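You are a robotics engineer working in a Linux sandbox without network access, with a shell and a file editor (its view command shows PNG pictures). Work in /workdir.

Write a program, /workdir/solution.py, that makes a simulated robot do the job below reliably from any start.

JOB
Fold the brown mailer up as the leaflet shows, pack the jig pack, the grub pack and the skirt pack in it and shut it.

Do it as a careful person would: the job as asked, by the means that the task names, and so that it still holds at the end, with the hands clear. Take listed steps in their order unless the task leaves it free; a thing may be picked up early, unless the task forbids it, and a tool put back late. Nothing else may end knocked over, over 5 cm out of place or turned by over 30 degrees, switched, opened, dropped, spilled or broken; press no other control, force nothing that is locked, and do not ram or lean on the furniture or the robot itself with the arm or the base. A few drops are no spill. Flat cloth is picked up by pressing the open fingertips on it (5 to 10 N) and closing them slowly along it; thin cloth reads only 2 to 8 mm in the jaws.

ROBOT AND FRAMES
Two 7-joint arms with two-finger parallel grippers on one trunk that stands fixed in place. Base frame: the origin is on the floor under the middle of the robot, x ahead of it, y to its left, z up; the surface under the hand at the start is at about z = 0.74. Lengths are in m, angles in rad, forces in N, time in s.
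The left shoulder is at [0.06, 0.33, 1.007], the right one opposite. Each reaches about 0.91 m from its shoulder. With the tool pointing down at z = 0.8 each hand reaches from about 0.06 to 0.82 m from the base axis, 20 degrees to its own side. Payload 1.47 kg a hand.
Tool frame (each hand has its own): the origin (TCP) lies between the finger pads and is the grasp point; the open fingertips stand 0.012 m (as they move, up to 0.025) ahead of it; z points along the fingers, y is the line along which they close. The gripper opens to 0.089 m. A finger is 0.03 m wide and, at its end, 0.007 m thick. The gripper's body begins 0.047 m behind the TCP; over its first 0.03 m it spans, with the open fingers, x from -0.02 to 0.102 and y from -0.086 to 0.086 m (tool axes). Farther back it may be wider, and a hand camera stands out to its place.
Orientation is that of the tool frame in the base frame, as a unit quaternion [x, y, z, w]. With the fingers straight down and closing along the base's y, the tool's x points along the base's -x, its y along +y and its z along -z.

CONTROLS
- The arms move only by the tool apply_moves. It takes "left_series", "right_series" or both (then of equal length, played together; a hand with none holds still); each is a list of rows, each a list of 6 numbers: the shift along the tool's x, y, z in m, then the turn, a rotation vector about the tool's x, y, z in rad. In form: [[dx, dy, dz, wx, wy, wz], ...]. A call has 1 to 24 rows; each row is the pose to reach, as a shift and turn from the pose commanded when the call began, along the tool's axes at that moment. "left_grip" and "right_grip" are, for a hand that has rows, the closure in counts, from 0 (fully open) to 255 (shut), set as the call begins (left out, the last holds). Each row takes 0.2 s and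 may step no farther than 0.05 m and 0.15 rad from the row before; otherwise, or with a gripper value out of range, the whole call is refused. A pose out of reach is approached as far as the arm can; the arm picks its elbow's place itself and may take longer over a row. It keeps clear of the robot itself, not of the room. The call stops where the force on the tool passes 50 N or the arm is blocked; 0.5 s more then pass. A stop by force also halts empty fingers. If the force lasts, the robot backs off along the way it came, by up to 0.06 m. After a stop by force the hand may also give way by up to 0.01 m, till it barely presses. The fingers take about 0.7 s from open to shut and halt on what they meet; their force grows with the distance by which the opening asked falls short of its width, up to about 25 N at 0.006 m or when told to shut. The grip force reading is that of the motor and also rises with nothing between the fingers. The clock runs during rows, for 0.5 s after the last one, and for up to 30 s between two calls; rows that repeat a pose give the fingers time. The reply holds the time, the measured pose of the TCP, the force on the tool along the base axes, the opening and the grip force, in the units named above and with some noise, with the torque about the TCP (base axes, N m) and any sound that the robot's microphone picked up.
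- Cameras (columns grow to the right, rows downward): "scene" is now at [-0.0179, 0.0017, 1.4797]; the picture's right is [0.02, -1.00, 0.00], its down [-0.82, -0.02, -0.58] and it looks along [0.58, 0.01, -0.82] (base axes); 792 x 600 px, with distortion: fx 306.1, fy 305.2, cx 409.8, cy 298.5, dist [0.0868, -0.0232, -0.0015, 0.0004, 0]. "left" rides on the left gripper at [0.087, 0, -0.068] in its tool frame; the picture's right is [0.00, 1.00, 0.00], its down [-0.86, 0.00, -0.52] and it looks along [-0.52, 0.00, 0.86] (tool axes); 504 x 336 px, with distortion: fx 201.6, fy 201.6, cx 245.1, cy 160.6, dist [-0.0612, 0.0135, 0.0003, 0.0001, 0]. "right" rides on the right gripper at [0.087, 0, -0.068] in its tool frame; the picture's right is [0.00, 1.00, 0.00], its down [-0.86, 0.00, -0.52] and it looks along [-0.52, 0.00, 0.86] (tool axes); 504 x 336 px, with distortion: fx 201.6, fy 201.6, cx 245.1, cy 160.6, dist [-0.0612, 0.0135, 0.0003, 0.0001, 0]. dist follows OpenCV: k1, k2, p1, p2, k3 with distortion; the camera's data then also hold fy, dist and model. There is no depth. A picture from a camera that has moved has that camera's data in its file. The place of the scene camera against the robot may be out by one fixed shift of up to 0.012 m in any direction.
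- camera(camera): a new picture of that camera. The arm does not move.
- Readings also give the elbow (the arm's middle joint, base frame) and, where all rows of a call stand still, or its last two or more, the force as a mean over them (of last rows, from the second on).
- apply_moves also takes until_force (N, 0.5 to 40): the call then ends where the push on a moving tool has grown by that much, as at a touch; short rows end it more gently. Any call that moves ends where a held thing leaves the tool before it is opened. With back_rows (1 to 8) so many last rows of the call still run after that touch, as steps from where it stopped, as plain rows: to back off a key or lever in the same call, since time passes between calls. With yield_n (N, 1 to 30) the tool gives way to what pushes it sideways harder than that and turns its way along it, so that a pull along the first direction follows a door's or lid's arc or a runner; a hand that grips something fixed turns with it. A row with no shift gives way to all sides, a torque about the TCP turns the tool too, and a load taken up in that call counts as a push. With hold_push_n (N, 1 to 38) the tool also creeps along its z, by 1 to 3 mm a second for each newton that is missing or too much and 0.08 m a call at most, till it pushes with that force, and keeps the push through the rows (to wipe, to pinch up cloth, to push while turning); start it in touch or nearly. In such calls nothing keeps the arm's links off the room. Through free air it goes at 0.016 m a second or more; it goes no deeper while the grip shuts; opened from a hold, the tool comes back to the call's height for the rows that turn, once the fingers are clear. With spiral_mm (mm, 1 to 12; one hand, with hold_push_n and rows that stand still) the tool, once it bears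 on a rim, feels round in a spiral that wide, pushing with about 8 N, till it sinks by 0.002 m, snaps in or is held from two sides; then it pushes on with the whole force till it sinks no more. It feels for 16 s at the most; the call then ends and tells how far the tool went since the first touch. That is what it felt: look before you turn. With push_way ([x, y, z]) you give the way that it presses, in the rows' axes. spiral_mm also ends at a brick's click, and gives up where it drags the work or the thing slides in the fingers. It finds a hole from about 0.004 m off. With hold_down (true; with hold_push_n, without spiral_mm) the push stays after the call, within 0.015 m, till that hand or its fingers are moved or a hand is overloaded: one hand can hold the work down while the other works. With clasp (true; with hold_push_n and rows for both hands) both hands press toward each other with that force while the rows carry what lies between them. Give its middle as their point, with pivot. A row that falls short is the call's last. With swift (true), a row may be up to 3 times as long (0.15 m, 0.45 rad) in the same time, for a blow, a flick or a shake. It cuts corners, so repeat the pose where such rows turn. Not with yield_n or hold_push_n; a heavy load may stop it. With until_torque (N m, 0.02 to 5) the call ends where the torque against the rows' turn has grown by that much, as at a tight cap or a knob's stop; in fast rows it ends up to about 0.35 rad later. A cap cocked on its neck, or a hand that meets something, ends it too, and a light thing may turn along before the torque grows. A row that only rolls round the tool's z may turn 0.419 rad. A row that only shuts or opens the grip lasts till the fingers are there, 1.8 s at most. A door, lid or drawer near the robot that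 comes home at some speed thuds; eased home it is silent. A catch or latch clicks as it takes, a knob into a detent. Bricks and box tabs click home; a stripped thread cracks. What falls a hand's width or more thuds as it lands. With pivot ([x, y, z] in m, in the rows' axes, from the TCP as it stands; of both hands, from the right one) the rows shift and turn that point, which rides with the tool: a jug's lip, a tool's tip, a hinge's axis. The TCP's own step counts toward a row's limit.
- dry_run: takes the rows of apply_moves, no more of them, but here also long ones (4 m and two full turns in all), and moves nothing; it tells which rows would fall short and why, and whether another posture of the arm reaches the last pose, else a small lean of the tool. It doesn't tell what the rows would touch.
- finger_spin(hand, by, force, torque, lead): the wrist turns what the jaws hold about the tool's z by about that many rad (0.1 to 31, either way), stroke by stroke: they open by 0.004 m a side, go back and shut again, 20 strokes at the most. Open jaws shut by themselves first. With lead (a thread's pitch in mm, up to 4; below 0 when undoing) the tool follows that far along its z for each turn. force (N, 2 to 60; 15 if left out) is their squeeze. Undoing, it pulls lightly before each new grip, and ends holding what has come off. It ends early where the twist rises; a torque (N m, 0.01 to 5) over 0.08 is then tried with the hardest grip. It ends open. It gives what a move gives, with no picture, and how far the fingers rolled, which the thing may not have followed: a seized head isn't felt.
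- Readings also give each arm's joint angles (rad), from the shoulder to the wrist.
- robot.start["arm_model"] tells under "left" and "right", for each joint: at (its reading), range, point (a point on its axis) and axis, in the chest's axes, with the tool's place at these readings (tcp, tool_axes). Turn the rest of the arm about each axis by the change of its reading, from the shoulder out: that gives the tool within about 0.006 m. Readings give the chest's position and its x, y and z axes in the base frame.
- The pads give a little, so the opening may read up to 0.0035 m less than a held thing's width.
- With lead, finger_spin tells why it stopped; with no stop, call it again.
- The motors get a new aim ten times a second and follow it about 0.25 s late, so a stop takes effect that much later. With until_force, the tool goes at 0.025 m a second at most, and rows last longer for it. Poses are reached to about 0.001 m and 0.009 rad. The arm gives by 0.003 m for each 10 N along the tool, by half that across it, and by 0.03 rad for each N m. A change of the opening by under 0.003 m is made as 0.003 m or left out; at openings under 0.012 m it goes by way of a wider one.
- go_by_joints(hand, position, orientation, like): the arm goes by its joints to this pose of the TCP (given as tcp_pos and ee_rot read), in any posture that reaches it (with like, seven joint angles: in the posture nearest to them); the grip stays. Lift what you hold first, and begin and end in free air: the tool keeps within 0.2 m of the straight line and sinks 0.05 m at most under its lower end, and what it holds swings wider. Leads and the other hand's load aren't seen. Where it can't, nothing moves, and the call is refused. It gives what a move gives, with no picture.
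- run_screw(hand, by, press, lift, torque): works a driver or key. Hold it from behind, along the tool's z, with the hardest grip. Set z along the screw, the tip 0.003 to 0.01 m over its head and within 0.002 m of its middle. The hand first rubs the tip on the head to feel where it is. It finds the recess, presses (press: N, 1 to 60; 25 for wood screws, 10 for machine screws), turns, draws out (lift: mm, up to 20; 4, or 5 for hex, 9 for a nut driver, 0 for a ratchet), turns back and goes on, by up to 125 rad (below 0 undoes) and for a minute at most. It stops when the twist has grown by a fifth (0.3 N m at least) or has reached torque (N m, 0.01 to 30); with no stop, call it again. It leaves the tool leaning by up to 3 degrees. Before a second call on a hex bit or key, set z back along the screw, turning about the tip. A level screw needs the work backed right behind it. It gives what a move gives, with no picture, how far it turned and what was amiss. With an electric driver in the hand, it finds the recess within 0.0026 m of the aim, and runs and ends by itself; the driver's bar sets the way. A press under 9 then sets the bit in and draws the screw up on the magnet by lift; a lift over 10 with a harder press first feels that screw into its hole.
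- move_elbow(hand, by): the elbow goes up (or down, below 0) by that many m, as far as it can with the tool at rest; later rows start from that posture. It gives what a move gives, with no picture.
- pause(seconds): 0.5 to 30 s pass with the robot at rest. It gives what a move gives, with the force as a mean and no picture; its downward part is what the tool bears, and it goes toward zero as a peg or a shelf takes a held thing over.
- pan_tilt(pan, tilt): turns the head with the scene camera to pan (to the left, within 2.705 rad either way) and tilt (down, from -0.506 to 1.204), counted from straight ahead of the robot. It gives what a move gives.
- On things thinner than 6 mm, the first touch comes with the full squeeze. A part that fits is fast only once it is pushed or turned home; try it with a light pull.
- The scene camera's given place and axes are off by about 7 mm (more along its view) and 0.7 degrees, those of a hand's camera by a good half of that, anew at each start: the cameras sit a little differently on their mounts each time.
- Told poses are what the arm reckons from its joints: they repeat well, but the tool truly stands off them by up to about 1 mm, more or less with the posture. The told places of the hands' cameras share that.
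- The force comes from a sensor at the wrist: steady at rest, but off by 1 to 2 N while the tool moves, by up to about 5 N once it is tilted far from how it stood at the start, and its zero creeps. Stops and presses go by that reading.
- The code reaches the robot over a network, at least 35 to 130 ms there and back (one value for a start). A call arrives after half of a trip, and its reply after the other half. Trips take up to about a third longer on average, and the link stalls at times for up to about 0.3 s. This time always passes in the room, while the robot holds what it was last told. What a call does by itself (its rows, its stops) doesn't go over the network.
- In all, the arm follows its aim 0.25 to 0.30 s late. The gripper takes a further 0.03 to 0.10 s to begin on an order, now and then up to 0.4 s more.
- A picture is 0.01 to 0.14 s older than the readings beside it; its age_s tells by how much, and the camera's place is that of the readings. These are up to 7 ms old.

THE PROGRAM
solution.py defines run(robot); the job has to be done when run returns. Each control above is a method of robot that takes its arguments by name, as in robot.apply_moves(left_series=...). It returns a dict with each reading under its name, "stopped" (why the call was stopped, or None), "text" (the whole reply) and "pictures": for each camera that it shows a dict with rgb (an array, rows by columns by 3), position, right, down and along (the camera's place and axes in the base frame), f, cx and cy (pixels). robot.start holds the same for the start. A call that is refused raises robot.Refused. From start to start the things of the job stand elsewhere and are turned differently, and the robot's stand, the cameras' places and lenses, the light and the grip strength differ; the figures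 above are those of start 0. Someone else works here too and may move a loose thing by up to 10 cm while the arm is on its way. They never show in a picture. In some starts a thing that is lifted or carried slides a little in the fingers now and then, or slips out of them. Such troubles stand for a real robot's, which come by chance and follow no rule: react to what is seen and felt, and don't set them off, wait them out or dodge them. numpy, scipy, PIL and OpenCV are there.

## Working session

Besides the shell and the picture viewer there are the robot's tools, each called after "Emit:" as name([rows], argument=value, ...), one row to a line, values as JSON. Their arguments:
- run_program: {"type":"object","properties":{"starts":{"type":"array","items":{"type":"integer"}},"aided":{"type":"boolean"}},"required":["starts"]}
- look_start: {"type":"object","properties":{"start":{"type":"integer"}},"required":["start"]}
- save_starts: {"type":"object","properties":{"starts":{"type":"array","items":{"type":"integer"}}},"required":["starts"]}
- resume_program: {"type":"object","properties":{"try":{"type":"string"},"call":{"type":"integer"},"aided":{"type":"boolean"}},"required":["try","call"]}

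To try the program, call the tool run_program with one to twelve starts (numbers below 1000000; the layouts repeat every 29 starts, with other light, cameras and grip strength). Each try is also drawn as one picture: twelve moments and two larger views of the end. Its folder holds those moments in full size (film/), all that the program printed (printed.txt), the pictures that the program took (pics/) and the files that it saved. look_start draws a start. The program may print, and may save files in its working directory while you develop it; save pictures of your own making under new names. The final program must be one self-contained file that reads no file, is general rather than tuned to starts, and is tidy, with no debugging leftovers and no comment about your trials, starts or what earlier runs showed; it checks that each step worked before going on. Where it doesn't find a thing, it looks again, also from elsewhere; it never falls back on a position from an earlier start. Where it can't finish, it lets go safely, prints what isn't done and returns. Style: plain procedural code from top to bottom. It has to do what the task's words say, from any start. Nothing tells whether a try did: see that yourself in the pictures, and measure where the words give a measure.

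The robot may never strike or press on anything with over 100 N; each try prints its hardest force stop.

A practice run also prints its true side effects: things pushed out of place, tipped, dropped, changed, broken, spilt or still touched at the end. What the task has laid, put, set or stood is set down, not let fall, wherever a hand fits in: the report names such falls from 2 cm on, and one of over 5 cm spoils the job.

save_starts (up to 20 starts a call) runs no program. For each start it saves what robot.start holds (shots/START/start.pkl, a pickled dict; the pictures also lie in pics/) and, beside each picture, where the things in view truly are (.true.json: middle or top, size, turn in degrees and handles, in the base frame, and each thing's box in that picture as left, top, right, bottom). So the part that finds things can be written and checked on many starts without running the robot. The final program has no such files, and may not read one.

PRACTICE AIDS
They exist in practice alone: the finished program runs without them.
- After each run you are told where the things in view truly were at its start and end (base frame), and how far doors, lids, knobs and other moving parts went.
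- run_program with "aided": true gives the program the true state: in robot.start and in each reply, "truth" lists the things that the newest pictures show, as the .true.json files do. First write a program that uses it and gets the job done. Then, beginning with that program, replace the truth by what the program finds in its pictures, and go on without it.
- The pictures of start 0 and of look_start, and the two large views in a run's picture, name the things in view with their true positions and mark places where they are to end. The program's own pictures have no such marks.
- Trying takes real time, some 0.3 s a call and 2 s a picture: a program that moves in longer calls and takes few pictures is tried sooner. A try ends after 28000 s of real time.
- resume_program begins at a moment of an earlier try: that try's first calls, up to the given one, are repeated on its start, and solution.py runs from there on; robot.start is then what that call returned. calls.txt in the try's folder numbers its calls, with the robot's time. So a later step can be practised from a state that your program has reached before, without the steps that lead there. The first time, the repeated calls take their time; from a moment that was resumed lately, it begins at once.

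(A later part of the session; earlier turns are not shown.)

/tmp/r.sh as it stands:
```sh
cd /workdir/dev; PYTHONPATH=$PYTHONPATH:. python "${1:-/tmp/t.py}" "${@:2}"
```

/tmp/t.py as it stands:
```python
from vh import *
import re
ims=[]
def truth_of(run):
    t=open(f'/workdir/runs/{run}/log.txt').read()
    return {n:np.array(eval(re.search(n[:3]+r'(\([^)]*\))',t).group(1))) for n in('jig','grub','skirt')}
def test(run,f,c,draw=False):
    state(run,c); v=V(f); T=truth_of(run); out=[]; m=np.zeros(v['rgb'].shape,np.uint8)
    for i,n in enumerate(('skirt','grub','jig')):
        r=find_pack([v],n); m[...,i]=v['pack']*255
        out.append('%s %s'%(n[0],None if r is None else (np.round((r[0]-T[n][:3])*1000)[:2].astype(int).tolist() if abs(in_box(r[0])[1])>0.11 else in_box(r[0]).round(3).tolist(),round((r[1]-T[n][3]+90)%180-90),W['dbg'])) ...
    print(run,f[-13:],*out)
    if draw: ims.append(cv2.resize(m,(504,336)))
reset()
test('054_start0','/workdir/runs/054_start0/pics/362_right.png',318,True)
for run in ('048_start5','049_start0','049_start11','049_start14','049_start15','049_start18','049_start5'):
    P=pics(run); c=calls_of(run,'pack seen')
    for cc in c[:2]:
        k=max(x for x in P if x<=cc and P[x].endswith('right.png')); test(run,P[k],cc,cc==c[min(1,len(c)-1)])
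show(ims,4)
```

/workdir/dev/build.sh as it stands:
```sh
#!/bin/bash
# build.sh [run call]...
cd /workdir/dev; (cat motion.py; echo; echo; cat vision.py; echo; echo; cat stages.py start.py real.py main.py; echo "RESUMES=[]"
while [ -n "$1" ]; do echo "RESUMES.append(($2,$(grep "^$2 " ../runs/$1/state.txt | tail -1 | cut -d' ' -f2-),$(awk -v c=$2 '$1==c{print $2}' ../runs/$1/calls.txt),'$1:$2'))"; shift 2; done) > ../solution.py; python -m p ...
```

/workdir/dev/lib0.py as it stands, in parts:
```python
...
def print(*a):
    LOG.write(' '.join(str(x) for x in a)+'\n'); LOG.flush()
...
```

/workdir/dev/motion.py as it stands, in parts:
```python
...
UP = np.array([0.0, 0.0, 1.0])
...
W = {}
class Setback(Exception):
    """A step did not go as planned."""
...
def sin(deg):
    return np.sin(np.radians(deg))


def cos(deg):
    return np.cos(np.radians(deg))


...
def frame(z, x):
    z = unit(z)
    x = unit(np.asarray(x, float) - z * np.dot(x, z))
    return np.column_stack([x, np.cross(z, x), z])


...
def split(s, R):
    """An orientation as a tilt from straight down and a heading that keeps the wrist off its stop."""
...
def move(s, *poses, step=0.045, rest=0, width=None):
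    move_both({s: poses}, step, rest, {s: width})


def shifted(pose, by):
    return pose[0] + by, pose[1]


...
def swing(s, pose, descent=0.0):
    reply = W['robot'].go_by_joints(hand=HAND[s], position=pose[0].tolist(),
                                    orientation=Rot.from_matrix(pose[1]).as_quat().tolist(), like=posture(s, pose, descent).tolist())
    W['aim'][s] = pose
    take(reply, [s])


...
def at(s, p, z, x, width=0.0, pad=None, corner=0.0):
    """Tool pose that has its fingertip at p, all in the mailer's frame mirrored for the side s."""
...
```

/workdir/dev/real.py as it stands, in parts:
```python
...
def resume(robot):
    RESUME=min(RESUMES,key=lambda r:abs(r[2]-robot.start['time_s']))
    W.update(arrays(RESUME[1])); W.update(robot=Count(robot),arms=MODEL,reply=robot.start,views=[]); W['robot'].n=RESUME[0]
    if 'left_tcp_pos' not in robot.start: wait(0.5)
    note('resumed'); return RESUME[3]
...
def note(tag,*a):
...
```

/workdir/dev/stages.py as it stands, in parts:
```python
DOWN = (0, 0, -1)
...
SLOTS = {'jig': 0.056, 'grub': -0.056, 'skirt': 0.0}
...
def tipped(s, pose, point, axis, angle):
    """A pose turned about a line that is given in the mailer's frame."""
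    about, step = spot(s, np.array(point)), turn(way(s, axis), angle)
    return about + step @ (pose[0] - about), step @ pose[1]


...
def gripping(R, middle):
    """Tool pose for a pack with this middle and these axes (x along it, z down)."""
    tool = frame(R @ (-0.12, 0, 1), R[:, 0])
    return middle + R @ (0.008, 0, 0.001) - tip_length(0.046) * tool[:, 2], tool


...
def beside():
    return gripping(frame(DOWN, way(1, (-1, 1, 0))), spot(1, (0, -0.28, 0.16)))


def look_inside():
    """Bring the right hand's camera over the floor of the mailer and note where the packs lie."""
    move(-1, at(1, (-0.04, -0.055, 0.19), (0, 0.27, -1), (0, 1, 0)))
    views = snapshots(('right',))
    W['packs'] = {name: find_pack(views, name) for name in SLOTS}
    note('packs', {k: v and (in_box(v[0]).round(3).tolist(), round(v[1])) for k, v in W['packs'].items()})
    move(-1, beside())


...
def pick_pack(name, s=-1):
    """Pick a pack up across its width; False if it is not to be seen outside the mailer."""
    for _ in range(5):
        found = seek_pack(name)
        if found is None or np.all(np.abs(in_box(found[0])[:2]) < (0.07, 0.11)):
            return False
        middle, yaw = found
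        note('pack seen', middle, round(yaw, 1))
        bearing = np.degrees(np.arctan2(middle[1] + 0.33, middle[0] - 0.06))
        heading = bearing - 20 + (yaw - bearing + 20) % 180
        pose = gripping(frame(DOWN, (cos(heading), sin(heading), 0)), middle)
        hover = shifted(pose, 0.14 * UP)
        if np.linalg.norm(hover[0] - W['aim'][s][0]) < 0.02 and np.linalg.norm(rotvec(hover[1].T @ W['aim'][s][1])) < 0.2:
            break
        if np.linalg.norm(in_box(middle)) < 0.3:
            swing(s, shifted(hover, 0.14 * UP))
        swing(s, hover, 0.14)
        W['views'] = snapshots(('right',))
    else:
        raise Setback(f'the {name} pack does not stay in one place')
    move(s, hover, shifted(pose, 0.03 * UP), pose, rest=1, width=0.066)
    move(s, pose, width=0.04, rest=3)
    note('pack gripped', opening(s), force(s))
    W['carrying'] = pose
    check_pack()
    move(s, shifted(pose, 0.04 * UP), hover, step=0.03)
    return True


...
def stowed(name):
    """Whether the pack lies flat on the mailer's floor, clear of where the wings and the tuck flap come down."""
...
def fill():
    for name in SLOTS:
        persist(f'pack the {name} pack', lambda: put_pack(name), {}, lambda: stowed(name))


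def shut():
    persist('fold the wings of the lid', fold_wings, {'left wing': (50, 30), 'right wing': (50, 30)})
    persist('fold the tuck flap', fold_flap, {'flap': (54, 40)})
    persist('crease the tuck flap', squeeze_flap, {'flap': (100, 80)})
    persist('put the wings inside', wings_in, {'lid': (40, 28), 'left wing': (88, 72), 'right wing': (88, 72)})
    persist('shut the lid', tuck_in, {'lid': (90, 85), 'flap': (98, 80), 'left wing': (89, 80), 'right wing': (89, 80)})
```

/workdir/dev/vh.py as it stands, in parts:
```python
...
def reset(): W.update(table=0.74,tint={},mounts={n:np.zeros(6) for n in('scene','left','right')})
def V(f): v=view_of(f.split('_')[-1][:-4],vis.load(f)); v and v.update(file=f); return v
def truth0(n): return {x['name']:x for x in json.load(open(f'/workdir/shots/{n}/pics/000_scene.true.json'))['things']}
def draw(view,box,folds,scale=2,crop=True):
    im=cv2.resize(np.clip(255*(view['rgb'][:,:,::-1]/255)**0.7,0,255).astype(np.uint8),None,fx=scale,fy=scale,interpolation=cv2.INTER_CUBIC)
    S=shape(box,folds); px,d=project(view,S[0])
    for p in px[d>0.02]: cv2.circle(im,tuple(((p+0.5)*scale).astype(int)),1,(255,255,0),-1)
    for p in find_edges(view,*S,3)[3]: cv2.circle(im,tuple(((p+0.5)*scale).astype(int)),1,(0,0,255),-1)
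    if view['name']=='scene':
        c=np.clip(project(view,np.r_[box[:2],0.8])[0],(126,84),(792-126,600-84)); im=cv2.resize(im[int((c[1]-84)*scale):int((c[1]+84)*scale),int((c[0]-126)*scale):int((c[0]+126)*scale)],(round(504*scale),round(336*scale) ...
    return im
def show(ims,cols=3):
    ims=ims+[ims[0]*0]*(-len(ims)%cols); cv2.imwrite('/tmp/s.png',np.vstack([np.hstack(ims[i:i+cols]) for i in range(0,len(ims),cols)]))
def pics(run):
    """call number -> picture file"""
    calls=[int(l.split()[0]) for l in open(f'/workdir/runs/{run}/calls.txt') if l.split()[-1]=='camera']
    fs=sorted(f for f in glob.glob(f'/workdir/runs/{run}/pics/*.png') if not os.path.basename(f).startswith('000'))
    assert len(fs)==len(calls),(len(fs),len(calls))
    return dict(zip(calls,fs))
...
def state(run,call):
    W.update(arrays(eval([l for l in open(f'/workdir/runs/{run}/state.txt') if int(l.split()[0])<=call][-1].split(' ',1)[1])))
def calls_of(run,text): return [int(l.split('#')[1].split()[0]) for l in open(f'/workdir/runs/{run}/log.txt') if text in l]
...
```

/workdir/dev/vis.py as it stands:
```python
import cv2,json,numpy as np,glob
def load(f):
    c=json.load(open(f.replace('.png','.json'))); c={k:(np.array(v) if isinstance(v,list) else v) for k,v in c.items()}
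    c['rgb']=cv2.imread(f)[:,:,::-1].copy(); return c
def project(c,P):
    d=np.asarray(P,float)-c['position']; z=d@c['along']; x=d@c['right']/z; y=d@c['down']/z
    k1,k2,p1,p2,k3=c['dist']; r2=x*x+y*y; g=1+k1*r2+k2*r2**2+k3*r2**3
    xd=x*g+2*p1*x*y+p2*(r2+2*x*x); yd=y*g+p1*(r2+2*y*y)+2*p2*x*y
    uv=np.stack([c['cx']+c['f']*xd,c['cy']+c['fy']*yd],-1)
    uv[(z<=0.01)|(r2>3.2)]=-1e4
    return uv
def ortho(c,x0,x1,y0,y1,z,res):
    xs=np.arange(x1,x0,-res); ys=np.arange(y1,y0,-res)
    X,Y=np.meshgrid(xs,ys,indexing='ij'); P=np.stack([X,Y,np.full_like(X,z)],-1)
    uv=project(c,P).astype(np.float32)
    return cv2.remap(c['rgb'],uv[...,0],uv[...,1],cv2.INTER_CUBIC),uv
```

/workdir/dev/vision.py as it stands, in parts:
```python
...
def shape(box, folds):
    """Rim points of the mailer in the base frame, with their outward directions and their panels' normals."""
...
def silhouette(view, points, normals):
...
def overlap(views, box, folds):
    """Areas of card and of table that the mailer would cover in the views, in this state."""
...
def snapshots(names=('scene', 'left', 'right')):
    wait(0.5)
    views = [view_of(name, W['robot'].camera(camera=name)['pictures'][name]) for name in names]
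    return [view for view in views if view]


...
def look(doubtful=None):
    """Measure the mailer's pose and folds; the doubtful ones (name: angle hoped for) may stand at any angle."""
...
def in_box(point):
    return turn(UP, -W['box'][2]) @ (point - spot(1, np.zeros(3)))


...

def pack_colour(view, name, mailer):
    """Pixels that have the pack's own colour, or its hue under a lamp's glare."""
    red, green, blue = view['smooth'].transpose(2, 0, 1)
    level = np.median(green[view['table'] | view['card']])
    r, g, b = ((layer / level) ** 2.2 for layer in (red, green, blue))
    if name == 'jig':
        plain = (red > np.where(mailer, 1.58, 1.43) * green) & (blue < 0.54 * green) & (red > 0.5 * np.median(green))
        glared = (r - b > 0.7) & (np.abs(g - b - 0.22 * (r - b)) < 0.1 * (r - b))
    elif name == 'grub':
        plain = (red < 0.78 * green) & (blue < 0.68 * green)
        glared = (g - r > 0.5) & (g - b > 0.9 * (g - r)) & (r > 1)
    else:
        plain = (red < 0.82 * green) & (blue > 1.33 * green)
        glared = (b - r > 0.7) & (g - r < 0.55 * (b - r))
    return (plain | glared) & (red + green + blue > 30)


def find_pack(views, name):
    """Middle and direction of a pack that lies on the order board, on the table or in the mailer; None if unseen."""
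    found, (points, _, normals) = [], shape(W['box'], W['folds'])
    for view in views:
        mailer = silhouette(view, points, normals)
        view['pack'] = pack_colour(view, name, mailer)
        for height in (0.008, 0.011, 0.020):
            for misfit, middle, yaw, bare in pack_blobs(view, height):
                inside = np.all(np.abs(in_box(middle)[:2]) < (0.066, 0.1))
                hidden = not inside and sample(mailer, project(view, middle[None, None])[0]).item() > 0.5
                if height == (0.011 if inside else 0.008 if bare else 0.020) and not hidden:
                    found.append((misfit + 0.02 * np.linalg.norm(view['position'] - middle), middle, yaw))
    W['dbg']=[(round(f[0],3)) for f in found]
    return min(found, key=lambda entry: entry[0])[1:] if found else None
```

View /tmp/s.png

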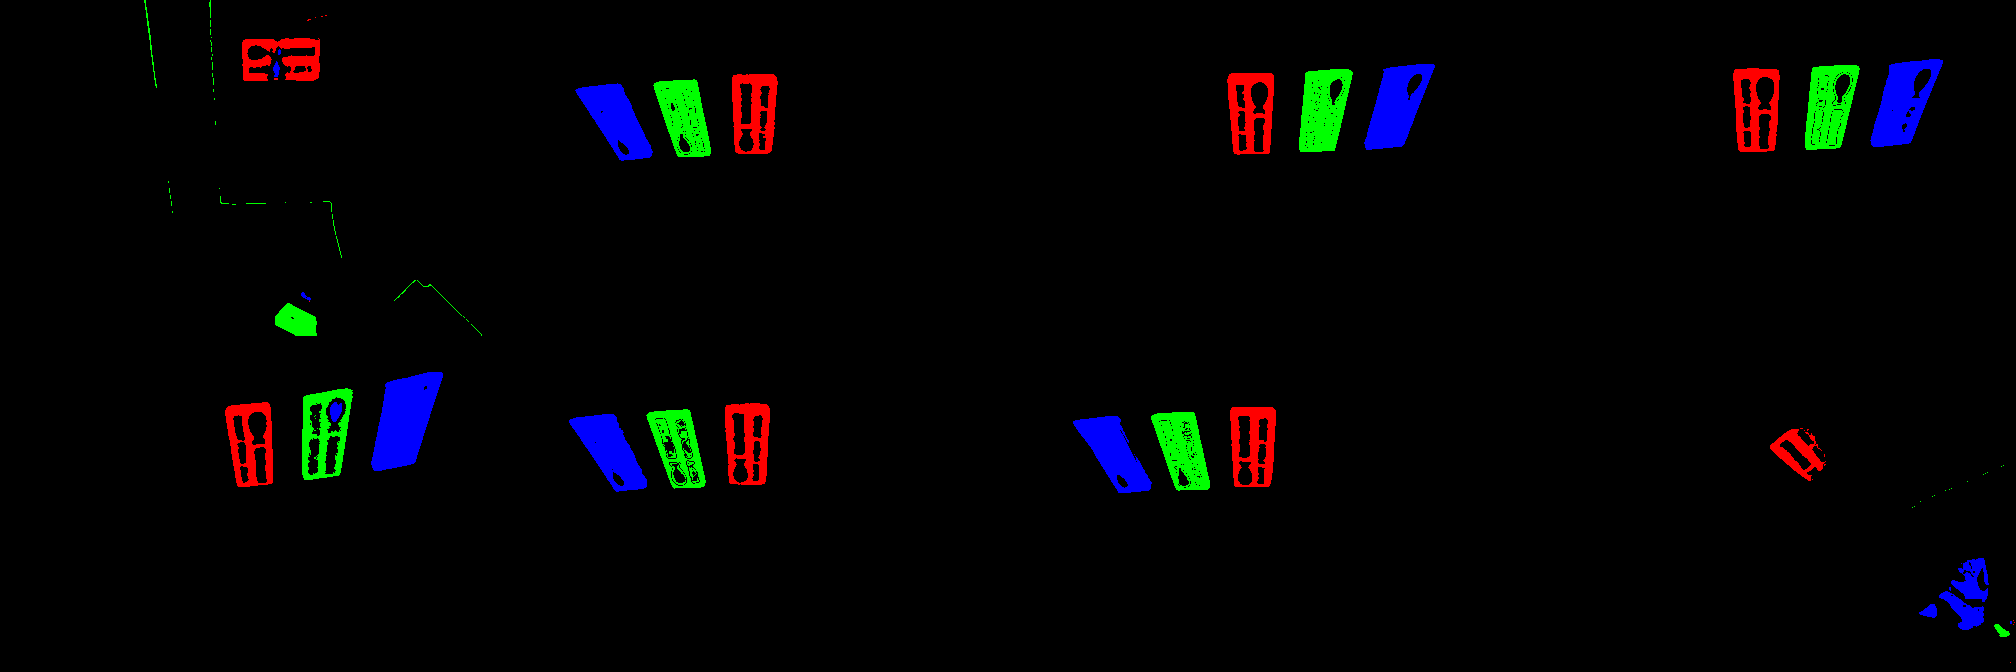

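```bash
cd /workdir/dev; cat > /tmp/t2.py <<'EOF'
from vh import *
reset(); state('049_start5',340); v=V('/workdir/runs/049_start5/pics/357_right.png'); s=v['smooth']
print(np.median(s[...,1]), np.median(s[...,1][v['table']|v['card']]))
for r in (88,100,115,130,145): print(r,[tuple(s[r,c].round().astype(int).tolist()) for c in range(258,345,7)])
import itertools
m=silhouette(v,*shape(W['box'],W['folds'])[::2]); m[80:160,250:340]=0
p=s[m&(s[...,0]>15)]
for lo,hi in ((15,25),(25,35),(35,45),(45,60),(60,90),(90,200)):
    q=p[(p[:,0]>lo)&(p[:,0]<=hi)]; print(lo,hi,len(q),np.percentile(q[:,0]/q[:,1],[50,95,99.5]).round(2),np.percentile(q[:,2]/q[:,1],[50,5]).round(2))
for run in ('049_start9','049_start11','049_start15'):
  P=pics(run); c=calls_of(run,'pack None')[0] if calls_of(run,'pack None') else max(P); k=max(x for x in P if x<=c and P[x].endswith('right.png')); state(run,c); v=V(P[k]); s=v['smooth']
  m=silhouette(v,*shape(W['box'],W['folds'])[::2]); j=cv2.dilate(cv2.morphologyEx(((s[...,0]>1.75*s[...,1])&(s[...,0]>40)).astype(np.uint8),cv2.MORPH_OPEN,np.ones((3,3))),np.ones((25,25)))>0
  p=s[m&~j&(s[...,0]>15)]; print(run,P[k][-14:],np.median(s[...,1]))
  for lo,hi in ((15,25),(25,35),(35,45),(45,60),(60,90)):
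    q=p[(p[:,0]>lo)&(p[:,0]<=hi)]
    if len(q): print(lo,hi,len(q),np.percentile(q[:,0]/q[:,1],[50,95,99.5]).round(2),np.percentile(q[:,2]/q[:,1],[50,5]).round(2))
EOF
/tmp/r.sh /tmp/t2.py
```

```text
112.51843 114.92758
88 [(81, 69, 46), (62, 49, 31), (30, 21, 12), (22, 11, 5), (49, 25, 8), (50, 25, 7), (7, 4, 2), (8, 6, 3), (12, 8, 5), (11, 6, 3), (41, 31, 20), (80, 62, 43), (138, 110, 78)]
100 [(76, 62, 44), (33, 19, 8), (123, 64, 17), (106, 52, 8), (68, 40, 17), (65, 45, 29), (58, 29, 7), (35, 19, 8), (7, 4, 2), (14, 8, 6), (13, 7, 4), (37, 27, 17), (64, 49, 31)]
115 [(53, 41, 25), (145, 77, 21), (143, 74, 17), (152, 127, 105), (134, 99, 71), (96, 49, 8), (64, 36, 14), (63, 46, 31), (51, 25, 6), (16, 9, 5), (5, 4, 3), (7, 5, 4), (12, 7, 4)]
130 [(78, 63, 45), (64, 51, 35), (41, 32, 20), (82, 44, 13), (88, 45, 9), (95, 79, 67), (65, 34, 9), (60, 30, 5), (56, 37, 22), (48, 34, 21), (41, 22, 6), (3, 2, 1), (4, 2, 2)]
145 [(42, 34, 20), (43, 34, 21), (38, 30, 18), (35, 27, 16), (31, 23, 13), (37, 20, 6), (54, 31, 12), (60, 56, 48), (56, 49, 40), (41, 23, 8), (10, 4, 2), (18, 12, 6), (26, 20, 11)]
15 25 4640 [1.09 1.49 1.67] [0.79 0.45]
25 35 4745 [1.01 1.43 1.48] [0.87 0.49]
35 45 2997 [1.23 1.4  1.44] [0.64 0.53]
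45 60 7356 [1.13 1.32 1.37] [0.68 0.61]
60 90 22428 [0.82 1.2  1.24] [0.85 0.67]
90 200 40641 [0.79 0.98 1.23] [0.86 0.85]
049_start9 /369_right.png 101.60333
15 25 385 [1.01 1.67 1.82] [0.9  0.37]
25 35 842 [1.   1.54 1.61] [0.9  0.44]
35 45 335 [1.33 1.52 1.56] [0.63 0.46]
45 60 918 [1.24 1.42 1.47] [0.65 0.54]
60 90 4826 [1.2  1.34 1.37] [0.7  0.63]
049_start11 /411_right.png 113.082664
15 25 5416 [0.97 1.08 1.17] [0.94 0.85]
25 35 3949 [0.99 1.15 1.59] [0.92 0.78]
35 45 2500 [1.11 1.41 1.62] [0.84 0.59]
45 60 2728 [1.29 1.47 1.77] [0.69 0.59]
60 90 23177 [1.21 1.38 1.47] [0.7  0.64]
049_start15 /362_right.png 104.69329
15 25 4444 [1.   1.14 1.26] [0.92 0.8 ]
25 35 4376 [1.01 1.35 1.59] [0.92 0.6 ]
35 45 2438 [1.14 1.48 1.58] [0.81 0.57]
45 60 2876 [1.29 1.46 1.68] [0.68 0.58]
60 90 19686 [1.22 1.38 1.45] [0.7  0.64]
```

```bash
cd /workdir/dev; python - <<'EOF'
v=open('vision.py').read()
a=v.index("def pack_colour("); b=v.index("def find_pack(")
v=v[:a]+'''def pack_colour(view, name):
    """Pixels that have the pack's own colour, or its hue under a lamp's glare."""
    red, green, blue = view['smooth'].transpose(2, 0, 1)
    level = np.median(green[view['table'] | view['card']])
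    r, g, b = ((layer / level) ** 2.2 for layer in (red, green, blue))
    if name == 'jig':
        plain = (red > 1.5 * green) & (blue < np.where(r > 0.4, 0.54, 0.38) * green)
        glared = (r - b > 0.7) & (np.abs(g - b - 0.22 * (r - b)) < 0.1 * (r - b))
    elif name == 'grub':
        plain = (red < 0.78 * green) & (blue < 0.68 * green)
        glared = (g - r > 0.5) & (g - b > 0.9 * (g - r)) & (r > 1)
    else:
        plain = (red < 0.82 * green) & (blue > 1.33 * green)
        glared = (b - r > 0.7) & (g - r < 0.55 * (b - r))
    glared = cv2.morphologyEx((glared & (green < 235)).astype(np.uint8), cv2.MORPH_OPEN, np.ones((3, 3), np.uint8))
    return (plain | (glared > 0)) & (red + green + blue > 45)


'''+v[b:].replace("pack_colour(view, name, mailer)","pack_colour(view, name)")
open('vision.py','w').write(v)
EOF
sed -i "s/W\['dbg'\]=.*/W['dbg']=[float(round(f[0],3)) for f in found]/" vision.py
/tmp/r.sh
cat > /tmp/t2.py <<'EOF'
from vh import *
for n in range(20):
    reset(); T=truth0(n); b=T['brown mailer']; W['box']=np.array([*b['centre'][:2],b['yaw']+90]); W['folds']={}
    out=[]
    for cam in('scene','right'):
        v=V(f'/workdir/shots/{n}/pics/000_{cam}.png')
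        for name in('jig','grub','skirt'):
            r=find_pack([v],name); t=T[name+' pack']
            out.append('-' if r is None else '%d/%d'%(np.linalg.norm(r[0][:2]-t['centre'][:2])*1000,abs((r[1]-t['yaw']+90)%180-90)))
    print(n,*out,end=' | ')
EOF
/tmp/r.sh /tmp/t2.py
```

```text
054_start0 362_right.png s None g ([-3, 0], -1, [0.022]) j ([0.01, 0.06, 0.011], 36, [0.014])
048_start5 331_right.png s ([-3, -3], 1, [0.018]) g ([-2, -2], 0, [0.014]) j ([2, -2], 0, [0.015])
049_start0 331_right.png s ([5, 2], 0, [0.017]) g ([4, 0], 0, [0.013]) j ([0, 0], -1, [0.014])
049_start11 397_right.png s ([3, -2], 1, [0.018]) g ([1, -2], 0, [0.014]) j ([0, 0], -1, [0.015])
049_start14 349_right.png s ([5, -2], 0, [0.019]) g ([3, -2], 0, [0.014]) j ([1, -2], 1, [0.014])
049_start14 366_right.png s ([4, -2], 0, [0.018]) g ([3, -2], 0, [0.014]) j ([1, -2], 0, [0.014])
049_start15 348_right.png s ([-2, -2], 0, [0.017]) g ([-1, -2], 0, [0.014]) j ([1, -1], 0, [0.016])
049_start18 349_right.png s ([-3, 1], 0, [0.017]) g ([-3, -1], 1, [0.013]) j ([0, -2], 0, [0.014])
049_start5 331_right.png s ([-3, -3], 1, [0.019]) g ([-2, -2], 0, [0.013]) j ([1, -2], 1, [0.015])
049_start5 357_right.png s None g None j ([-171, 590], 4, [0.01])
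0 20/0 16/0 16/0 7/0 8/0 9/1 | 1 8/0 7/0 8/0 6/0 5/0 6/1 | 2 10/1 13/0 11/0 - 3/0 3/0 | 3 12/1 17/1 15/0 1/1 3/0 3/0 | 4 13/1 19/1 21/0 1/0 4/0 6/0 | 5 15/3 15/0 14/0 1/0 1/0 1/0 | 6 16/0 13/0 13/0 6/0 6/0 8/0 | 7 5/0 5/0 5/0 4/0 3/0 6/0 | 8 17/1 19/0 16/0 1/1 3/0 4/1 | 9 19/3 - - 6/1 5/0 14/2 | 10 8/0 9/0 9/0 9/0 - - | 11 3/1 4/0 4/0 - 4/1 2/0 | 12 10/1 13/0 15/0 7/0 7/0 8/0 | 13 4/0 3/0 2/1 - 5/0 5/0 | 14 - 15/0 14/0 2/0 2/0 3/1 | 15 17/1 19/0 17/0 - 4/1 4/0 | 16 6/0 10/0 12/0 4/0 3/0 4/0 | 17 15/0 14/0 13/0 5/0 7/0 6/1 | 18 13/0 11/0 10/0 2/0 1/0 1/0 | 19 26/0 31/2 28/0 7/0 7/0 7/0 | 
```

```bash
cd /workdir/dev; sed -i "/W\['dbg'\]=/d" vision.py; python - <<'EOF'
s=open('stages.py').read()
a=s.index("def look_inside():"); b=s.index("    move(s, hover, shifted(pose, 0.03 * UP), pose, rest=1, width=0.066)")
s=s[:a]+'''def look_inside(name):
    """Bring the right hand's camera over the floor of the mailer and note where the packs lie."""
    views = []
    for angle in (0, 17, -17):
        move(-1, tipped(1, at(1, (-0.04, -0.055, 0.19), (0, 0.27, -1), (0, 1, 0)), (0, 0, 0), (1, 0, 0), angle))
        views += snapshots(('right',))
        W['packs'] = {other: find_pack(views, other) for other in SLOTS}
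        note('packs', {k: v and (in_box(v[0]).round(3).tolist(), round(v[1])) for k, v in W['packs'].items()})
        if stowed(name):
            break
    move(-1, beside())


def seek_pack(name):
    for x, y in ((0.42, -0.2), (0.55, -0.2), (0.42, 0.0)):
        swing(-1, (np.array([x, y, W['table'] + 0.32]), frame(DOWN, (-1, 1, 0))))
        found = find_pack(snapshots(('scene', 'right')), name)
        if found:
            return found


def grasp(middle, yaw, height=0.0):
    bearing = np.degrees(np.arctan2(middle[1] + 0.33, middle[0] - 0.06))
    heading = bearing - 20 + (yaw - bearing + 20) % 180
    return gripping(frame(DOWN, (cos(heading), sin(heading), 0)), middle + height * UP)


def look_closely(name, found):
    """Find the pack again from just above it or, if a lamp glares on it there, from either side."""
    hover = grasp(*found, 0.14)
    if np.linalg.norm(in_box(found[0])) < 0.3:
        swing(-1, shifted(hover, 0.14 * UP))
    for side in (0, 1, -1):
        swing(-1, shifted(hover, 0.09 * side * hover[1][:, 1] + 0.14 * abs(side) * UP), 0.0 if side else 0.14)
        found = find_pack(snapshots(('right',)), name)
        if found:
            note('pack seen', found[0], round(found[1], 1))
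            return found


def pick_pack(name, s=-1):
    """Pick a pack up across its width; False if it is not to be seen outside the mailer."""
    found = find_pack(W['views'], name) or seek_pack(name)
    for _ in range(4):
        if found is None or np.all(np.abs(in_box(found[0])[:2]) < (0.07, 0.11)):
            return False
        before, found = found, look_closely(name, found)
        if found and np.linalg.norm(found[0] - before[0]) < 0.02 and abs(sin(found[1] - before[1])) < 0.2:
            break
        found = found or seek_pack(name)
    else:
        raise Setback(f'the {name} pack does not stay in one place')
    pose, hover = grasp(*found), grasp(*found, 0.14)
    if np.linalg.norm(hover[0] - W['aim'][s][0]) > 0.03:
        swing(s, hover, 0.14)
'''+s[b:]
s=s.replace("    look_inside()\n","    look_inside(name)\n")
open('stages.py','w').write(s)
EOF
grep -n "^29[2-3] " ../runs/049_start0/state.txt | cut -c1-60; cat > main.py <<'EOF'
def main(robot):
    which=resume(robot)
    firm = {'front': 90, 'back': 90}
    for side in ('left','right'): firm.update({side + ' wall': 90, side + ' top': 83, side + ' inner': 97, side + ' front ear': 90, side + ' back ear': 90})
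    W['folds'].update(firm); W['fixed'] += firm
    look(); fill(); shut()
EOF
./build.sh 049_start0 292
```

```text
125:292 {'chest': ('ARR', [0.0001, 0.0001, 1.0069]), 'table'
126:292 {'chest': ('ARR', [0.0001, 0.0001, 1.0069]), 'table'
127:292 {'chest': ('ARR', [0.0001, 0.0001, 1.0069]), 'table'
```

Emit:
resume_program(try="049_start0", call=292, aided=true)

```text
start 0: the program ran to its end; ended at 830 s after 236 calls; force stops 0; side effects: none; picture: runs/055_start0/film.png
truly, at the start (base frame, m): brown mailer middle [0.48, 0.195, 0.741], turned -107.0 degrees; jig pack middle [0.478, -0.304, 0.76], turned -36.0 degrees; brown mailer inside top [0.484, 0.194, 0.743], turned -107.0 degrees; grub pack middle [0.521, -0.237, 0.76], turned -33.0 degrees; skirt pack middle [0.565, -0.17, 0.76], turned -30.0 degrees; order board middle [0.521, -0.237, 0.746], turned -33.0 degrees; brown mailer right inner wall middle [0.414, -0.019, 0.741], turned to 0.0 degrees (shut 90.0, open 0.0); brown mailer right wall top middle [0.426, 0.018, 0.741], turned to 0.0 degrees (shut 90.0, open 0.0); brown mailer front wall middle [0.382, 0.225, 0.741], turned to 0.0 degrees (shut 90.0, open 0.0); brown mailer right outer wall middle [0.438, 0.056, 0.741], turned to 0.0 degrees (shut 90.0, open 0.0); brown mailer right back ear middle [0.538, 0.036, 0.741], turned to 0.0 degrees (shut 90.0, open 0.0); brown mailer right front ear middle [0.343, 0.096, 0.741], turned to -0.0 degrees (shut 90.0, open 0.0); brown mailer left front ear middle [0.422, 0.354, 0.741], turned to -0.0 degrees (shut 90.0, open 0.0); brown mailer back wall middle [0.579, 0.165, 0.741], turned to -0.0 degrees (shut 90.0, open 0.0); brown mailer left outer wall middle [0.522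, 0.334, 0.741], turned to 0.0 degrees (shut 90.0, open 0.0); brown mailer right lid wing middle [0.64, 0.016, 0.741], turned to 0.0 degrees (shut 90.0, open 0.0)
truly, at the end (base frame, m): brown mailer right wall top middle [0.455, 0.059, 0.815], turned to 82.7 degrees (shut 90.0, open 0.0); brown mailer left wall top middle [0.484, 0.267, 0.815], turned to 82.6 degrees (shut 90.0, open 0.0); brown mailer right lid wing middle [0.456, 0.067, 0.785], turned to 89.2 degrees (shut 90.0, open 0.0); brown mailer right outer wall middle [0.454, 0.056, 0.778], turned to 89.7 degrees (shut 90.0, open 0.0); brown mailer right inner wall middle [0.455, 0.063, 0.779], turned to 96.7 degrees (shut 90.0, open 0.0); brown mailer left lid wing middle [0.483, 0.259, 0.785], turned to 89.2 degrees (shut 90.0, open 0.0); brown mailer left outer wall middle [0.485, 0.271, 0.778], turned to 89.7 degrees (shut 90.0, open 0.0); brown mailer left inner wall middle [0.484, 0.264, 0.779], turned to 96.8 degrees (shut 90.0, open 0.0); brown mailer lid middle [0.47, 0.163, 0.812], turned to 90.8 degrees (shut 90.0, open 0.0); brown mailer back wall middle [0.535, 0.154, 0.778], turned to 91.0 degrees (shut 90.0, open 0.0); brown mailer front wall middle [0.403, 0.172, 0.778], turned to 89.4 degrees (shut 90.0, open 0.0); order board middle [0.521, -0.237, 0.746], turned -33.0 degrees
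truly, parts that move: brown mailer right inner wall turns from 90 (shut) to 0 (open) degrees: 0 at the start, 0 to 97.7 on the way, 96.7 at the end; brown mailer right wall top turns from 90 (shut) to 0 (open) degrees: 0 at the start, 0 to 82.7 on the way, 82.7 at the end; brown mailer front wall turns from 90 (shut) to 0 (open) degrees: 0 at the start, 0 to 90.1 on the way, 89.4 at the end; brown mailer right outer wall turns from 90 (shut) to 0 (open) degrees: 0 at the start, 0 to 89.7 on the way, 89.7 at the end; brown mailer right back ear turns from 90 (shut) to 0 (open) degrees: 0 at the start, 0 to 0 on the way, 0 at the end; brown mailer right front ear turns from 90 (shut) to 0 (open) degrees: -0 at the start, -0 to 89.6 on the way, 89.6 at the end; brown mailer left front ear turns from 90 (shut) to 0 (open) degrees: -0 at the start, -0 to 89.6 on the way, 89.6 at the end; brown mailer back wall turns from 90 (shut) to 0 (open) degrees: -0 at the start, -0 to 91.1 on the way, 91 at the end
```

```bash
cd /workdir/runs; cat 055_start0/log.txt | cut -c1-200; cat 055_start0/printed.txt
```

```text
464.7 #292 resumed elbowL[0.08 0.33 1.3 ] elbowR[ 0.12 -0.3   1.3 ]
465.8 #296 fit 679 578 0.005 bro(0.458,0.149,0.741,0,0) jig(0.478,-0.304,0.76,-36,0) gru(0.521,-0.237,0.76,-33,0) ski(0.565,-0.17,0.76,-30,0) RLW=1 RWT=82 LWT=81 ROW=90 RIW=98 LOW=90 LIW=98 LBE=90
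465.8 #296 seen [1.8, 0.8, -0.0]  
   ELBOW #297 [0.0499, -0.3351, 1.304]
   ELBOW #298 [0.0499, -0.3351, 1.304]
472.9 #299 pack seen [ 0.4784 -0.3042  0.76  ] 144.0 ord(0.521,-0.237,0.746,-33,0)
476.8 #301 pack gripped 0.046 [-0.23 -0.35  0.55] 
483.3 #304 pack over 0.046 [-0.5 -0.4  0. ] jig(-0.02,0.026,0.154,0,16) BW=90 FW=90
484.4 #308 unmoved [0. 0. 0.] 
488.4 #309 pack down 0.046 [-0.25 -0.42 -0.18] jig(0.009,0.057,0.018,0,16) elbowR[ 0.29 -0.22  1.16]
495.8 #314 packs {'jig': ([0.01, 0.06, 0.011], 0), 'grub': None, 'skirt': None} jig(0.009,0.059,0.011,0,0) elbowR[ 0.16 -0.29  1.28]
509.1 #323 fit 680 580 0.005 LFE=90
509.1 #323 seen [2.0, 1.0, 0.1]  
509.1 #323 DONE pack the jig pack 
516.1 #326 pack seen [ 0.5234 -0.2377  0.76  ] 146.8 
520.0 #328 pack gripped 0.046 [-0.22 -0.33  0.38] 
526.8 #331 pack over 0.046 [ 0.1 -0.2  0.1] gru(-0.021,-0.025,0.154,0,16)
527.9 #335 unmoved [0. 0. 0.] 
532.6 #336 pack down 0.046 [-0.15 -0.03  0.06] gru(0.009,-0.055,0.019,0,16) elbowR[ 0.29 -0.21  1.16]
540.3 #341 packs {'jig': ([0.01, 0.06, 0.011], 0), 'grub': ([0.01, -0.057, 0.011], 0), 'skirt': None} gru(0.009,-0.057,0.011,0,0) RFE=90 elbowR[ 0.18 -0.3   1.28]
554.4 #350 fit 687 596 0.028 
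554.4 #350 seen [1.8, 0.8, -0.0]  
554.4 #350 DONE pack the grub pack 
561.4 #353 pack seen [ 0.5683 -0.171   0.76  ] 150.0 
565.8 #355 pack gripped 0.0452 [-0.4  -0.23  0.41] 
572.5 #358 pack over 0.0452 [-0.4 -0.4 -0.1] ski(-0.023,0.0,0.152,0,0)
573.6 #362 unmoved [0. 0. 0.] 
578.3 #363 pack down 0.0452 [-0.4 -0.3  1. ] ski(0.007,0.0,0.013,0,0) elbowR[ 0.29 -0.22  1.16]
586.2 #368 packs {'jig': ([0.01, 0.061, 0.011], 180), 'grub': ([0.011, -0.059, 0.011], 2), 'skirt': None} ski(0.007,0.0,0.011,0,0) elbowR[ 0.17 -0.3   1.28]
588.8 #371 packs {'jig': ([0.01, 0.061, 0.011], 180), 'grub': ([0.011, -0.059, 0.011], 2), 'skirt': ([0.007, 0.003, 0.011], 0)} 
603.7 #380 fit 680 585 0.037 
603.7 #380 seen [1.7, 1.0, -0.0]  
603.7 #380 DONE pack the skirt pack 
610.0 #385 unmoved [0. 0. 0.] 
614.3 #387 wings gripped 0.0028 0.0028 [-0.3 -0.9  0.4] [-0.61 -0.56  0.29] bro(0.459,0.15,0.742,0,0) RLW=-0
619.0 #388 wings in [ 0.7 -0.3  1.9] [-0.26  0.35  0.28] bro(0.459,0.15,0.741,0,0) RLW=96 LLW=96
   ELBOW #391 [0.012, -0.3559, 1.3]
624.0 #391 wings bro(0.46,0.15,0.741,-1,0) RLW=50 LLW=50 elbowR[ 0.01 -0.36  1.3 ]
631.9 #398 fit 721 658 0.021 
631.9 #398 seen [1.1, 1.3, 0.2]  
631.9 #398 DONE fold the wings of the lid 
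635.6 #403 unmoved [0. 0. 0.] 
640.0 #405 flap gripped 0.0028 [ 0.3 -1.5 -0. ] 
648.1 #407 flap in [-1.1 -1.6  4.5] bro(0.491,0.149,0.741,-1,0) TF=109 lid=13 elbowL[0.24 0.39 1.24]
654.5 #410 flap bro(0.473,0.15,0.741,-1,0) TF=55 lid=1 BW=91 elbowL[-0.04  0.3   1.29]
661.0 #417 fit 795 712 0.019 
661.0 #417 seen [1.0, 1.2, -0.2]  
661.0 #417 DONE fold the tuck flap 
667.4 #422 unmoved [0. 0. 0.] elbowL[0.14 0.31 1.29]
671.9 #423 flap down [-0.7  0.5  5.1] TF=130 lid=2
673.4 #424 flap squeezed 145 [-0.8 -0.3  4.6] 0.0308 bro(0.473,0.15,0.742,-1,0) TF=142 lid=0 BW=90
674.9 #425 flap squeezed 160 [-0.2 -1.1  5. ] 0.0188 bro(0.473,0.15,0.741,-1,0) TF=158
676.3 #426 flap squeezed 172 [-0.6 -0.5  4.4] 0.0104 bro(0.473,0.151,0.741,-1,0) TF=170 lid=-1
679.6 #427 flap flat [ 0.15 -0.49  0.6 ] 0.0088 bro(0.478,0.151,0.743,-1,1) jig(0.008,0.059,0.013,-1,1) gru(0.007,-0.059,0.013,0,1) ski(0.006,0.0,0.013,-1,1) TF=172
683.1 #429 flap free bro(0.478,0.151,0.741,-1,0) jig(0.009,0.059,0.011,-1,0) gru(0.008,-0.059,0.011,0,0) ski(0.006,0.0,0.011,-1,0) TF=100
691.4 #436 fit 701 650 0.021 
691.4 #436 seen [1.7, 1.2, -0.5]  
691.4 #436 DONE crease the tuck flap 
697.0 #441 unmoved [0. 0. 0.] elbowR[ 0.2  -0.3   1.27]
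699.9 #442 clasp -0.003 [-0.2  3.2 -0.4] [-0.2 -3.6  0.4] bro(0.479,0.152,0.741,-1,0) RLW=89 LLW=88
701.1 #443 clasp -0.0054 [-0.2  5.4 -0.5] [-0.3 -6.   0.6] bro(0.479,0.153,0.741,-1,0) RLW=91 LLW=90
702.4 #444 clasp -0.0072 [ 0.1  7.5 -0.6] [-0.9 -7.5  0.9] bro(0.48,0.152,0.741,-1,0) RLW=92 LLW=92
703.6 #445 clasp -0.0086 [ 0.3  9.2 -0.6] [-1.  -9.1  1.3] 
704.9 #446 clasp -0.0096 [ 0.3  9.4 -0.8] [-1.  -9.6  1.4] RLW=93
709.0 #448 lid 20 [ 0.6 11.4  3.6] [ -0.5 -12.2   6.3] bro(0.481,0.152,0.741,-1,0) RLW=94 LLW=93 lid=15 LIW=97 BW=91
711.3 #449 lid 38 [-0.6 11.9  3.1] [ -0.3 -12.6   4.5] lid=34
714.0 #450 lid 58.0 [ 0.5 11.8  0.8] [  0.7 -11.5   2.7] bro(0.482,0.153,0.741,-1,0) TF=100 lid=55
717.0 #451 wings inside bro(0.475,0.153,0.741,-2,0) RLW=88 LLW=88 lid=37
724.8 #458 fit 691 615 0.022 
724.8 #458 seen [0.3, 0.1, -0.0] RLW -13/88 
724.8 #458 NOT DONE put the wings inside 
730.6 #463 unmoved [0. 0. 0.] 
733.8 #464 clasp -0.003 [ 0.39 -0.11 -0.09] [-0.02 -0.13  0.18] 
735.0 #465 clasp -0.0062 [ 0.23  0.14 -0.27] [-0.04 -0.28  0.07] 
736.3 #466 clasp -0.0094 [ 0.36  0.13 -0.19] [-0.05 -0.19  0.12] 
737.6 #467 clasp -0.0127 [0.32 0.26 0.03] [-0.06 -0.31  0.  ] 
738.9 #468 clasp -0.0158 [0.11 0.21 0.13] [ 0.08 -0.36  0.03] 
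743.0 #470 lid 20 [0.48 0.08 0.24] [ 0.07 -0.2  -0.02] 
745.3 #471 lid 38 [1.  0.1 0.7] [ 1.  -0.1  1.8] bro(0.473,0.153,0.741,-2,0) lid=52
748.0 #472 lid 58.0 [0.81 0.12 0.54] [1.  0.2 2.1] bro(0.472,0.152,0.741,-2,0) RLW=89 LLW=89 TF=91 lid=72
751.0 #473 wings inside bro(0.472,0.152,0.741,-3,0) lid=55
758.8 #480 fit 712 661 0.016 
758.8 #480 seen [-0.0, 0.7, 0.4]  
758.8 #480 DONE put the wings inside 
764.4 #485 unmoved [0. 0. 0.] elbowL[0.02 0.32 1.3 ]
768.1 #486 tuck (46, 82) [ 0.71 -0.2   0.63] [ 0.1 -0.2  1.4] 
770.5 #487 tuck (53, 118) [-0.1 -0.2  0.9] [ 0.4 -1.5  2.9] bro(0.47,0.153,0.741,-3,0) TF=117 lid=57
772.0 #488 tuck (62, 116) [ 0.15 -0.07  0.87] [ 0.4 -1.5  3.5] bro(0.468,0.155,0.741,-5,0) jig(0.009,0.057,0.011,2,0) ski(0.009,-0.002,0.011,2,0) TF=114 lid=59
773.5 #489 tuck (71, 107) [ 0.5  -0.2   0.75] [ 1.  -2.4  5.1] bro(0.467,0.156,0.741,-5,0) TF=106 lid=64
774.7 #490 tuck (76, 102) [ 0.9 -0.1  2.7] [ 1.5 -3.   5.8] TF=104 lid=68
777.4 #491 guide away bro(0.466,0.157,0.741,-5,0) elbowL[0.03 0.6  1.12]
778.6 #492 shut 82 [ 0.8 -2.1  5.8] TF=103 lid=71
780.0 #493 shut 88 [ 0.6 -1.9  5.9] bro(0.465,0.158,0.741,-5,0) jig(0.012,0.054,0.011,2,0) ski(0.012,-0.005,0.011,2,0) TF=100 lid=78
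781.2 #494 shut 92 [-0.7 -2.6  8.1] TF=99 lid=83
782.8 #495 shut 95 [-1.3 -3.4  9.6] lid=85
784.1 #496 shut 98 [-3.4 -4.9 11.5] lid=86
786.3 #497 shut bro(0.465,0.157,0.741,-5,0) TF=101 lid=76
796.6 #504 fit 840 787 0.021 elbowL[0.08 0.34 1.3 ]
796.6 #504 seen [0.6, 1.1, -0.1] TF 106/101 
796.6 #504 NOT DONE shut the lid 
801.8 #509 unmoved [0. 0. 0.] 
805.5 #510 tuck (46, 82) [ 0.58 -0.18  0.45] [-0.81 -0.4   0.08] 
808.0 #511 tuck (53, 118) [-0.4 -0.1  1.8] [-0.5  -0.52  0.17] bro(0.472,0.156,0.741,-7,0) jig(0.003,0.056,0.011,4,0) gru(0.001,-0.058,0.011,2,0) ski(0.005,-0.003,0.011,4,0) TF=99 lid=82 LWT=82
809.4 #512 tuck (62, 116) [ 0.34 -0.23  0.63] [-0.59 -0.48  0.4 ] bro(0.473,0.156,0.741,-8,0) TF=101 RWT=82 lid=77
810.9 #513 tuck (71, 107) [ 0.62 -0.29  0.57] [ 0.6 -1.9  3.2] bro(0.472,0.156,0.741,-8,0) TF=99 lid=79
812.2 #514 tuck (76, 102) [ 0.58 -0.14  0.55] [-0.2 -1.8  3.3] bro(0.47,0.159,0.741,-8,0) jig(0.005,0.053,0.011,5,0) gru(0.005,-0.061,0.011,3,0) ski(0.008,-0.006,0.011,5,0) lid=80
814.1 #515 guide away elbowL[-0.13  0.26  1.23]
815.4 #516 shut 82 [ 0.6 -1.6  3.6] bro(0.469,0.16,0.741,-8,0) lid=83
816.7 #517 shut 88 [ 0.2 -2.3  5.3] bro(0.469,0.161,0.741,-8,0) lid=86 RIW=97
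817.9 #518 shut 92 [-1.  -4.3  8.9] lid=88
819.2 #519 shut 95 [-1.  -3.6  8.3] lid=91
820.4 #520 shut 98 [-1.4 -4.1 10.3] bro(0.469,0.163,0.741,-8,0) jig(0.006,0.049,0.011,5,0) gru(0.006,-0.065,0.011,3,0) ski(0.009,-0.01,0.011,5,0)
822.7 #521 shut 
829.2 #528 fit 776 663 0.026 elbowL[0.08 0.33 1.3 ]
829.2 #528 seen [1.2, 1.0, 0.2]  
829.2 #528 DONE shut the lid 
real 714 s
```

```bash
cd /workdir/runs; awk '$1>=377 && $2!="camera" && $2!="pause"{print $1,$2,"R q",$16,$17,$18,$19,$20,$21,$22,"elb",$23,$24,$25,"tcp",$26,$27,$28}' 055_start0/joints.txt | awk '$13<-0.305 || $1<396' ; cd ../dev; cat > /tmp/t.py <<'EOF'
from vh import *
run='055_start0'; 
fs=sorted(glob.glob(f'/workdir/runs/{run}/pics/*.png')); calls=[int(l.split()[0]) for l in open(f'/workdir/runs/{run}/calls.txt') if l.split()[-1]=='camera']
P=dict(zip(calls[::-1],fs[::-1]))
reset(); state(run,458); vs=[V(P[c]) for c in (456,457,458)]
for a in (-10,20,50,70,88,110): print(a,[(overlap([v],W['box'],W['folds']|{'right wing':a})*1e4).round(1).tolist() for v in vs])
show([draw(v,W['box'],W['folds'],1.3) for v in vs])
EOF
/tmp/r.sh
```

```text
381 apply_moves R q 0.140 0.044 0.192 1.873 0.552 1.108 -1.461 elb 0.122 -0.311 1.297 tcp 0.527 -0.066 1.045
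386 apply_moves R q 0.237 0.250 0.271 1.977 0.592 0.754 -1.484 elb 0.175 -0.288 1.278 tcp 0.526 0.003 0.924
387 apply_moves R q 0.237 0.250 0.272 1.977 0.592 0.754 -1.484 elb 0.174 -0.288 1.279 tcp 0.526 0.004 0.924
388 apply_moves R q 0.827 0.208 0.040 2.025 -0.696 0.721 1.459 elb 0.134 -0.246 1.283 tcp 0.477 0.058 0.924
389 apply_moves R q 0.534 0.070 0.152 2.316 -0.089 0.230 0.101 elb 0.118 -0.286 1.296 tcp 0.487 0.022 0.925
390 apply_moves R q 0.534 0.073 0.150 2.314 -0.089 0.229 0.101 elb 0.119 -0.286 1.295 tcp 0.488 0.022 0.924
391 apply_moves R q 0.534 -0.361 0.049 2.484 0.122 0.494 -0.169 elb 0.012 -0.356 1.300 tcp 0.448 -0.069 1.010
392 apply_moves R q 0.326 0.045 0.182 1.740 0.188 1.316 1.733 elb 0.119 -0.300 1.297 tcp 0.480 -0.050 1.060
393 go_by_joints R q 0.325 0.047 0.180 1.742 0.192 1.318 1.730 elb 0.119 -0.300 1.297 tcp 0.480 -0.050 1.059
394 go_by_joints R q 0.325 0.047 0.180 1.742 0.192 1.318 1.730 elb 0.119 -0.300 1.297 tcp 0.480 -0.050 1.059
-10 [[302.9, 10.6], [365.8, 5.9], [357.9, 5.3]]
20 [[302.9, 6.7], [344.1, 4.8], [357.9, 5.3]]
50 [[302.9, 7.3], [344.1, 4.8], [357.9, 5.3]]
70 [[302.9, 3.5], [343.9, 4.8], [357.9, 5.3]]
88 [[302.9, 3.5], [343.9, 4.8], [357.9, 5.3]]
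110 [[302.9, 3.5], [343.9, 4.8], [357.9, 5.3]]
```

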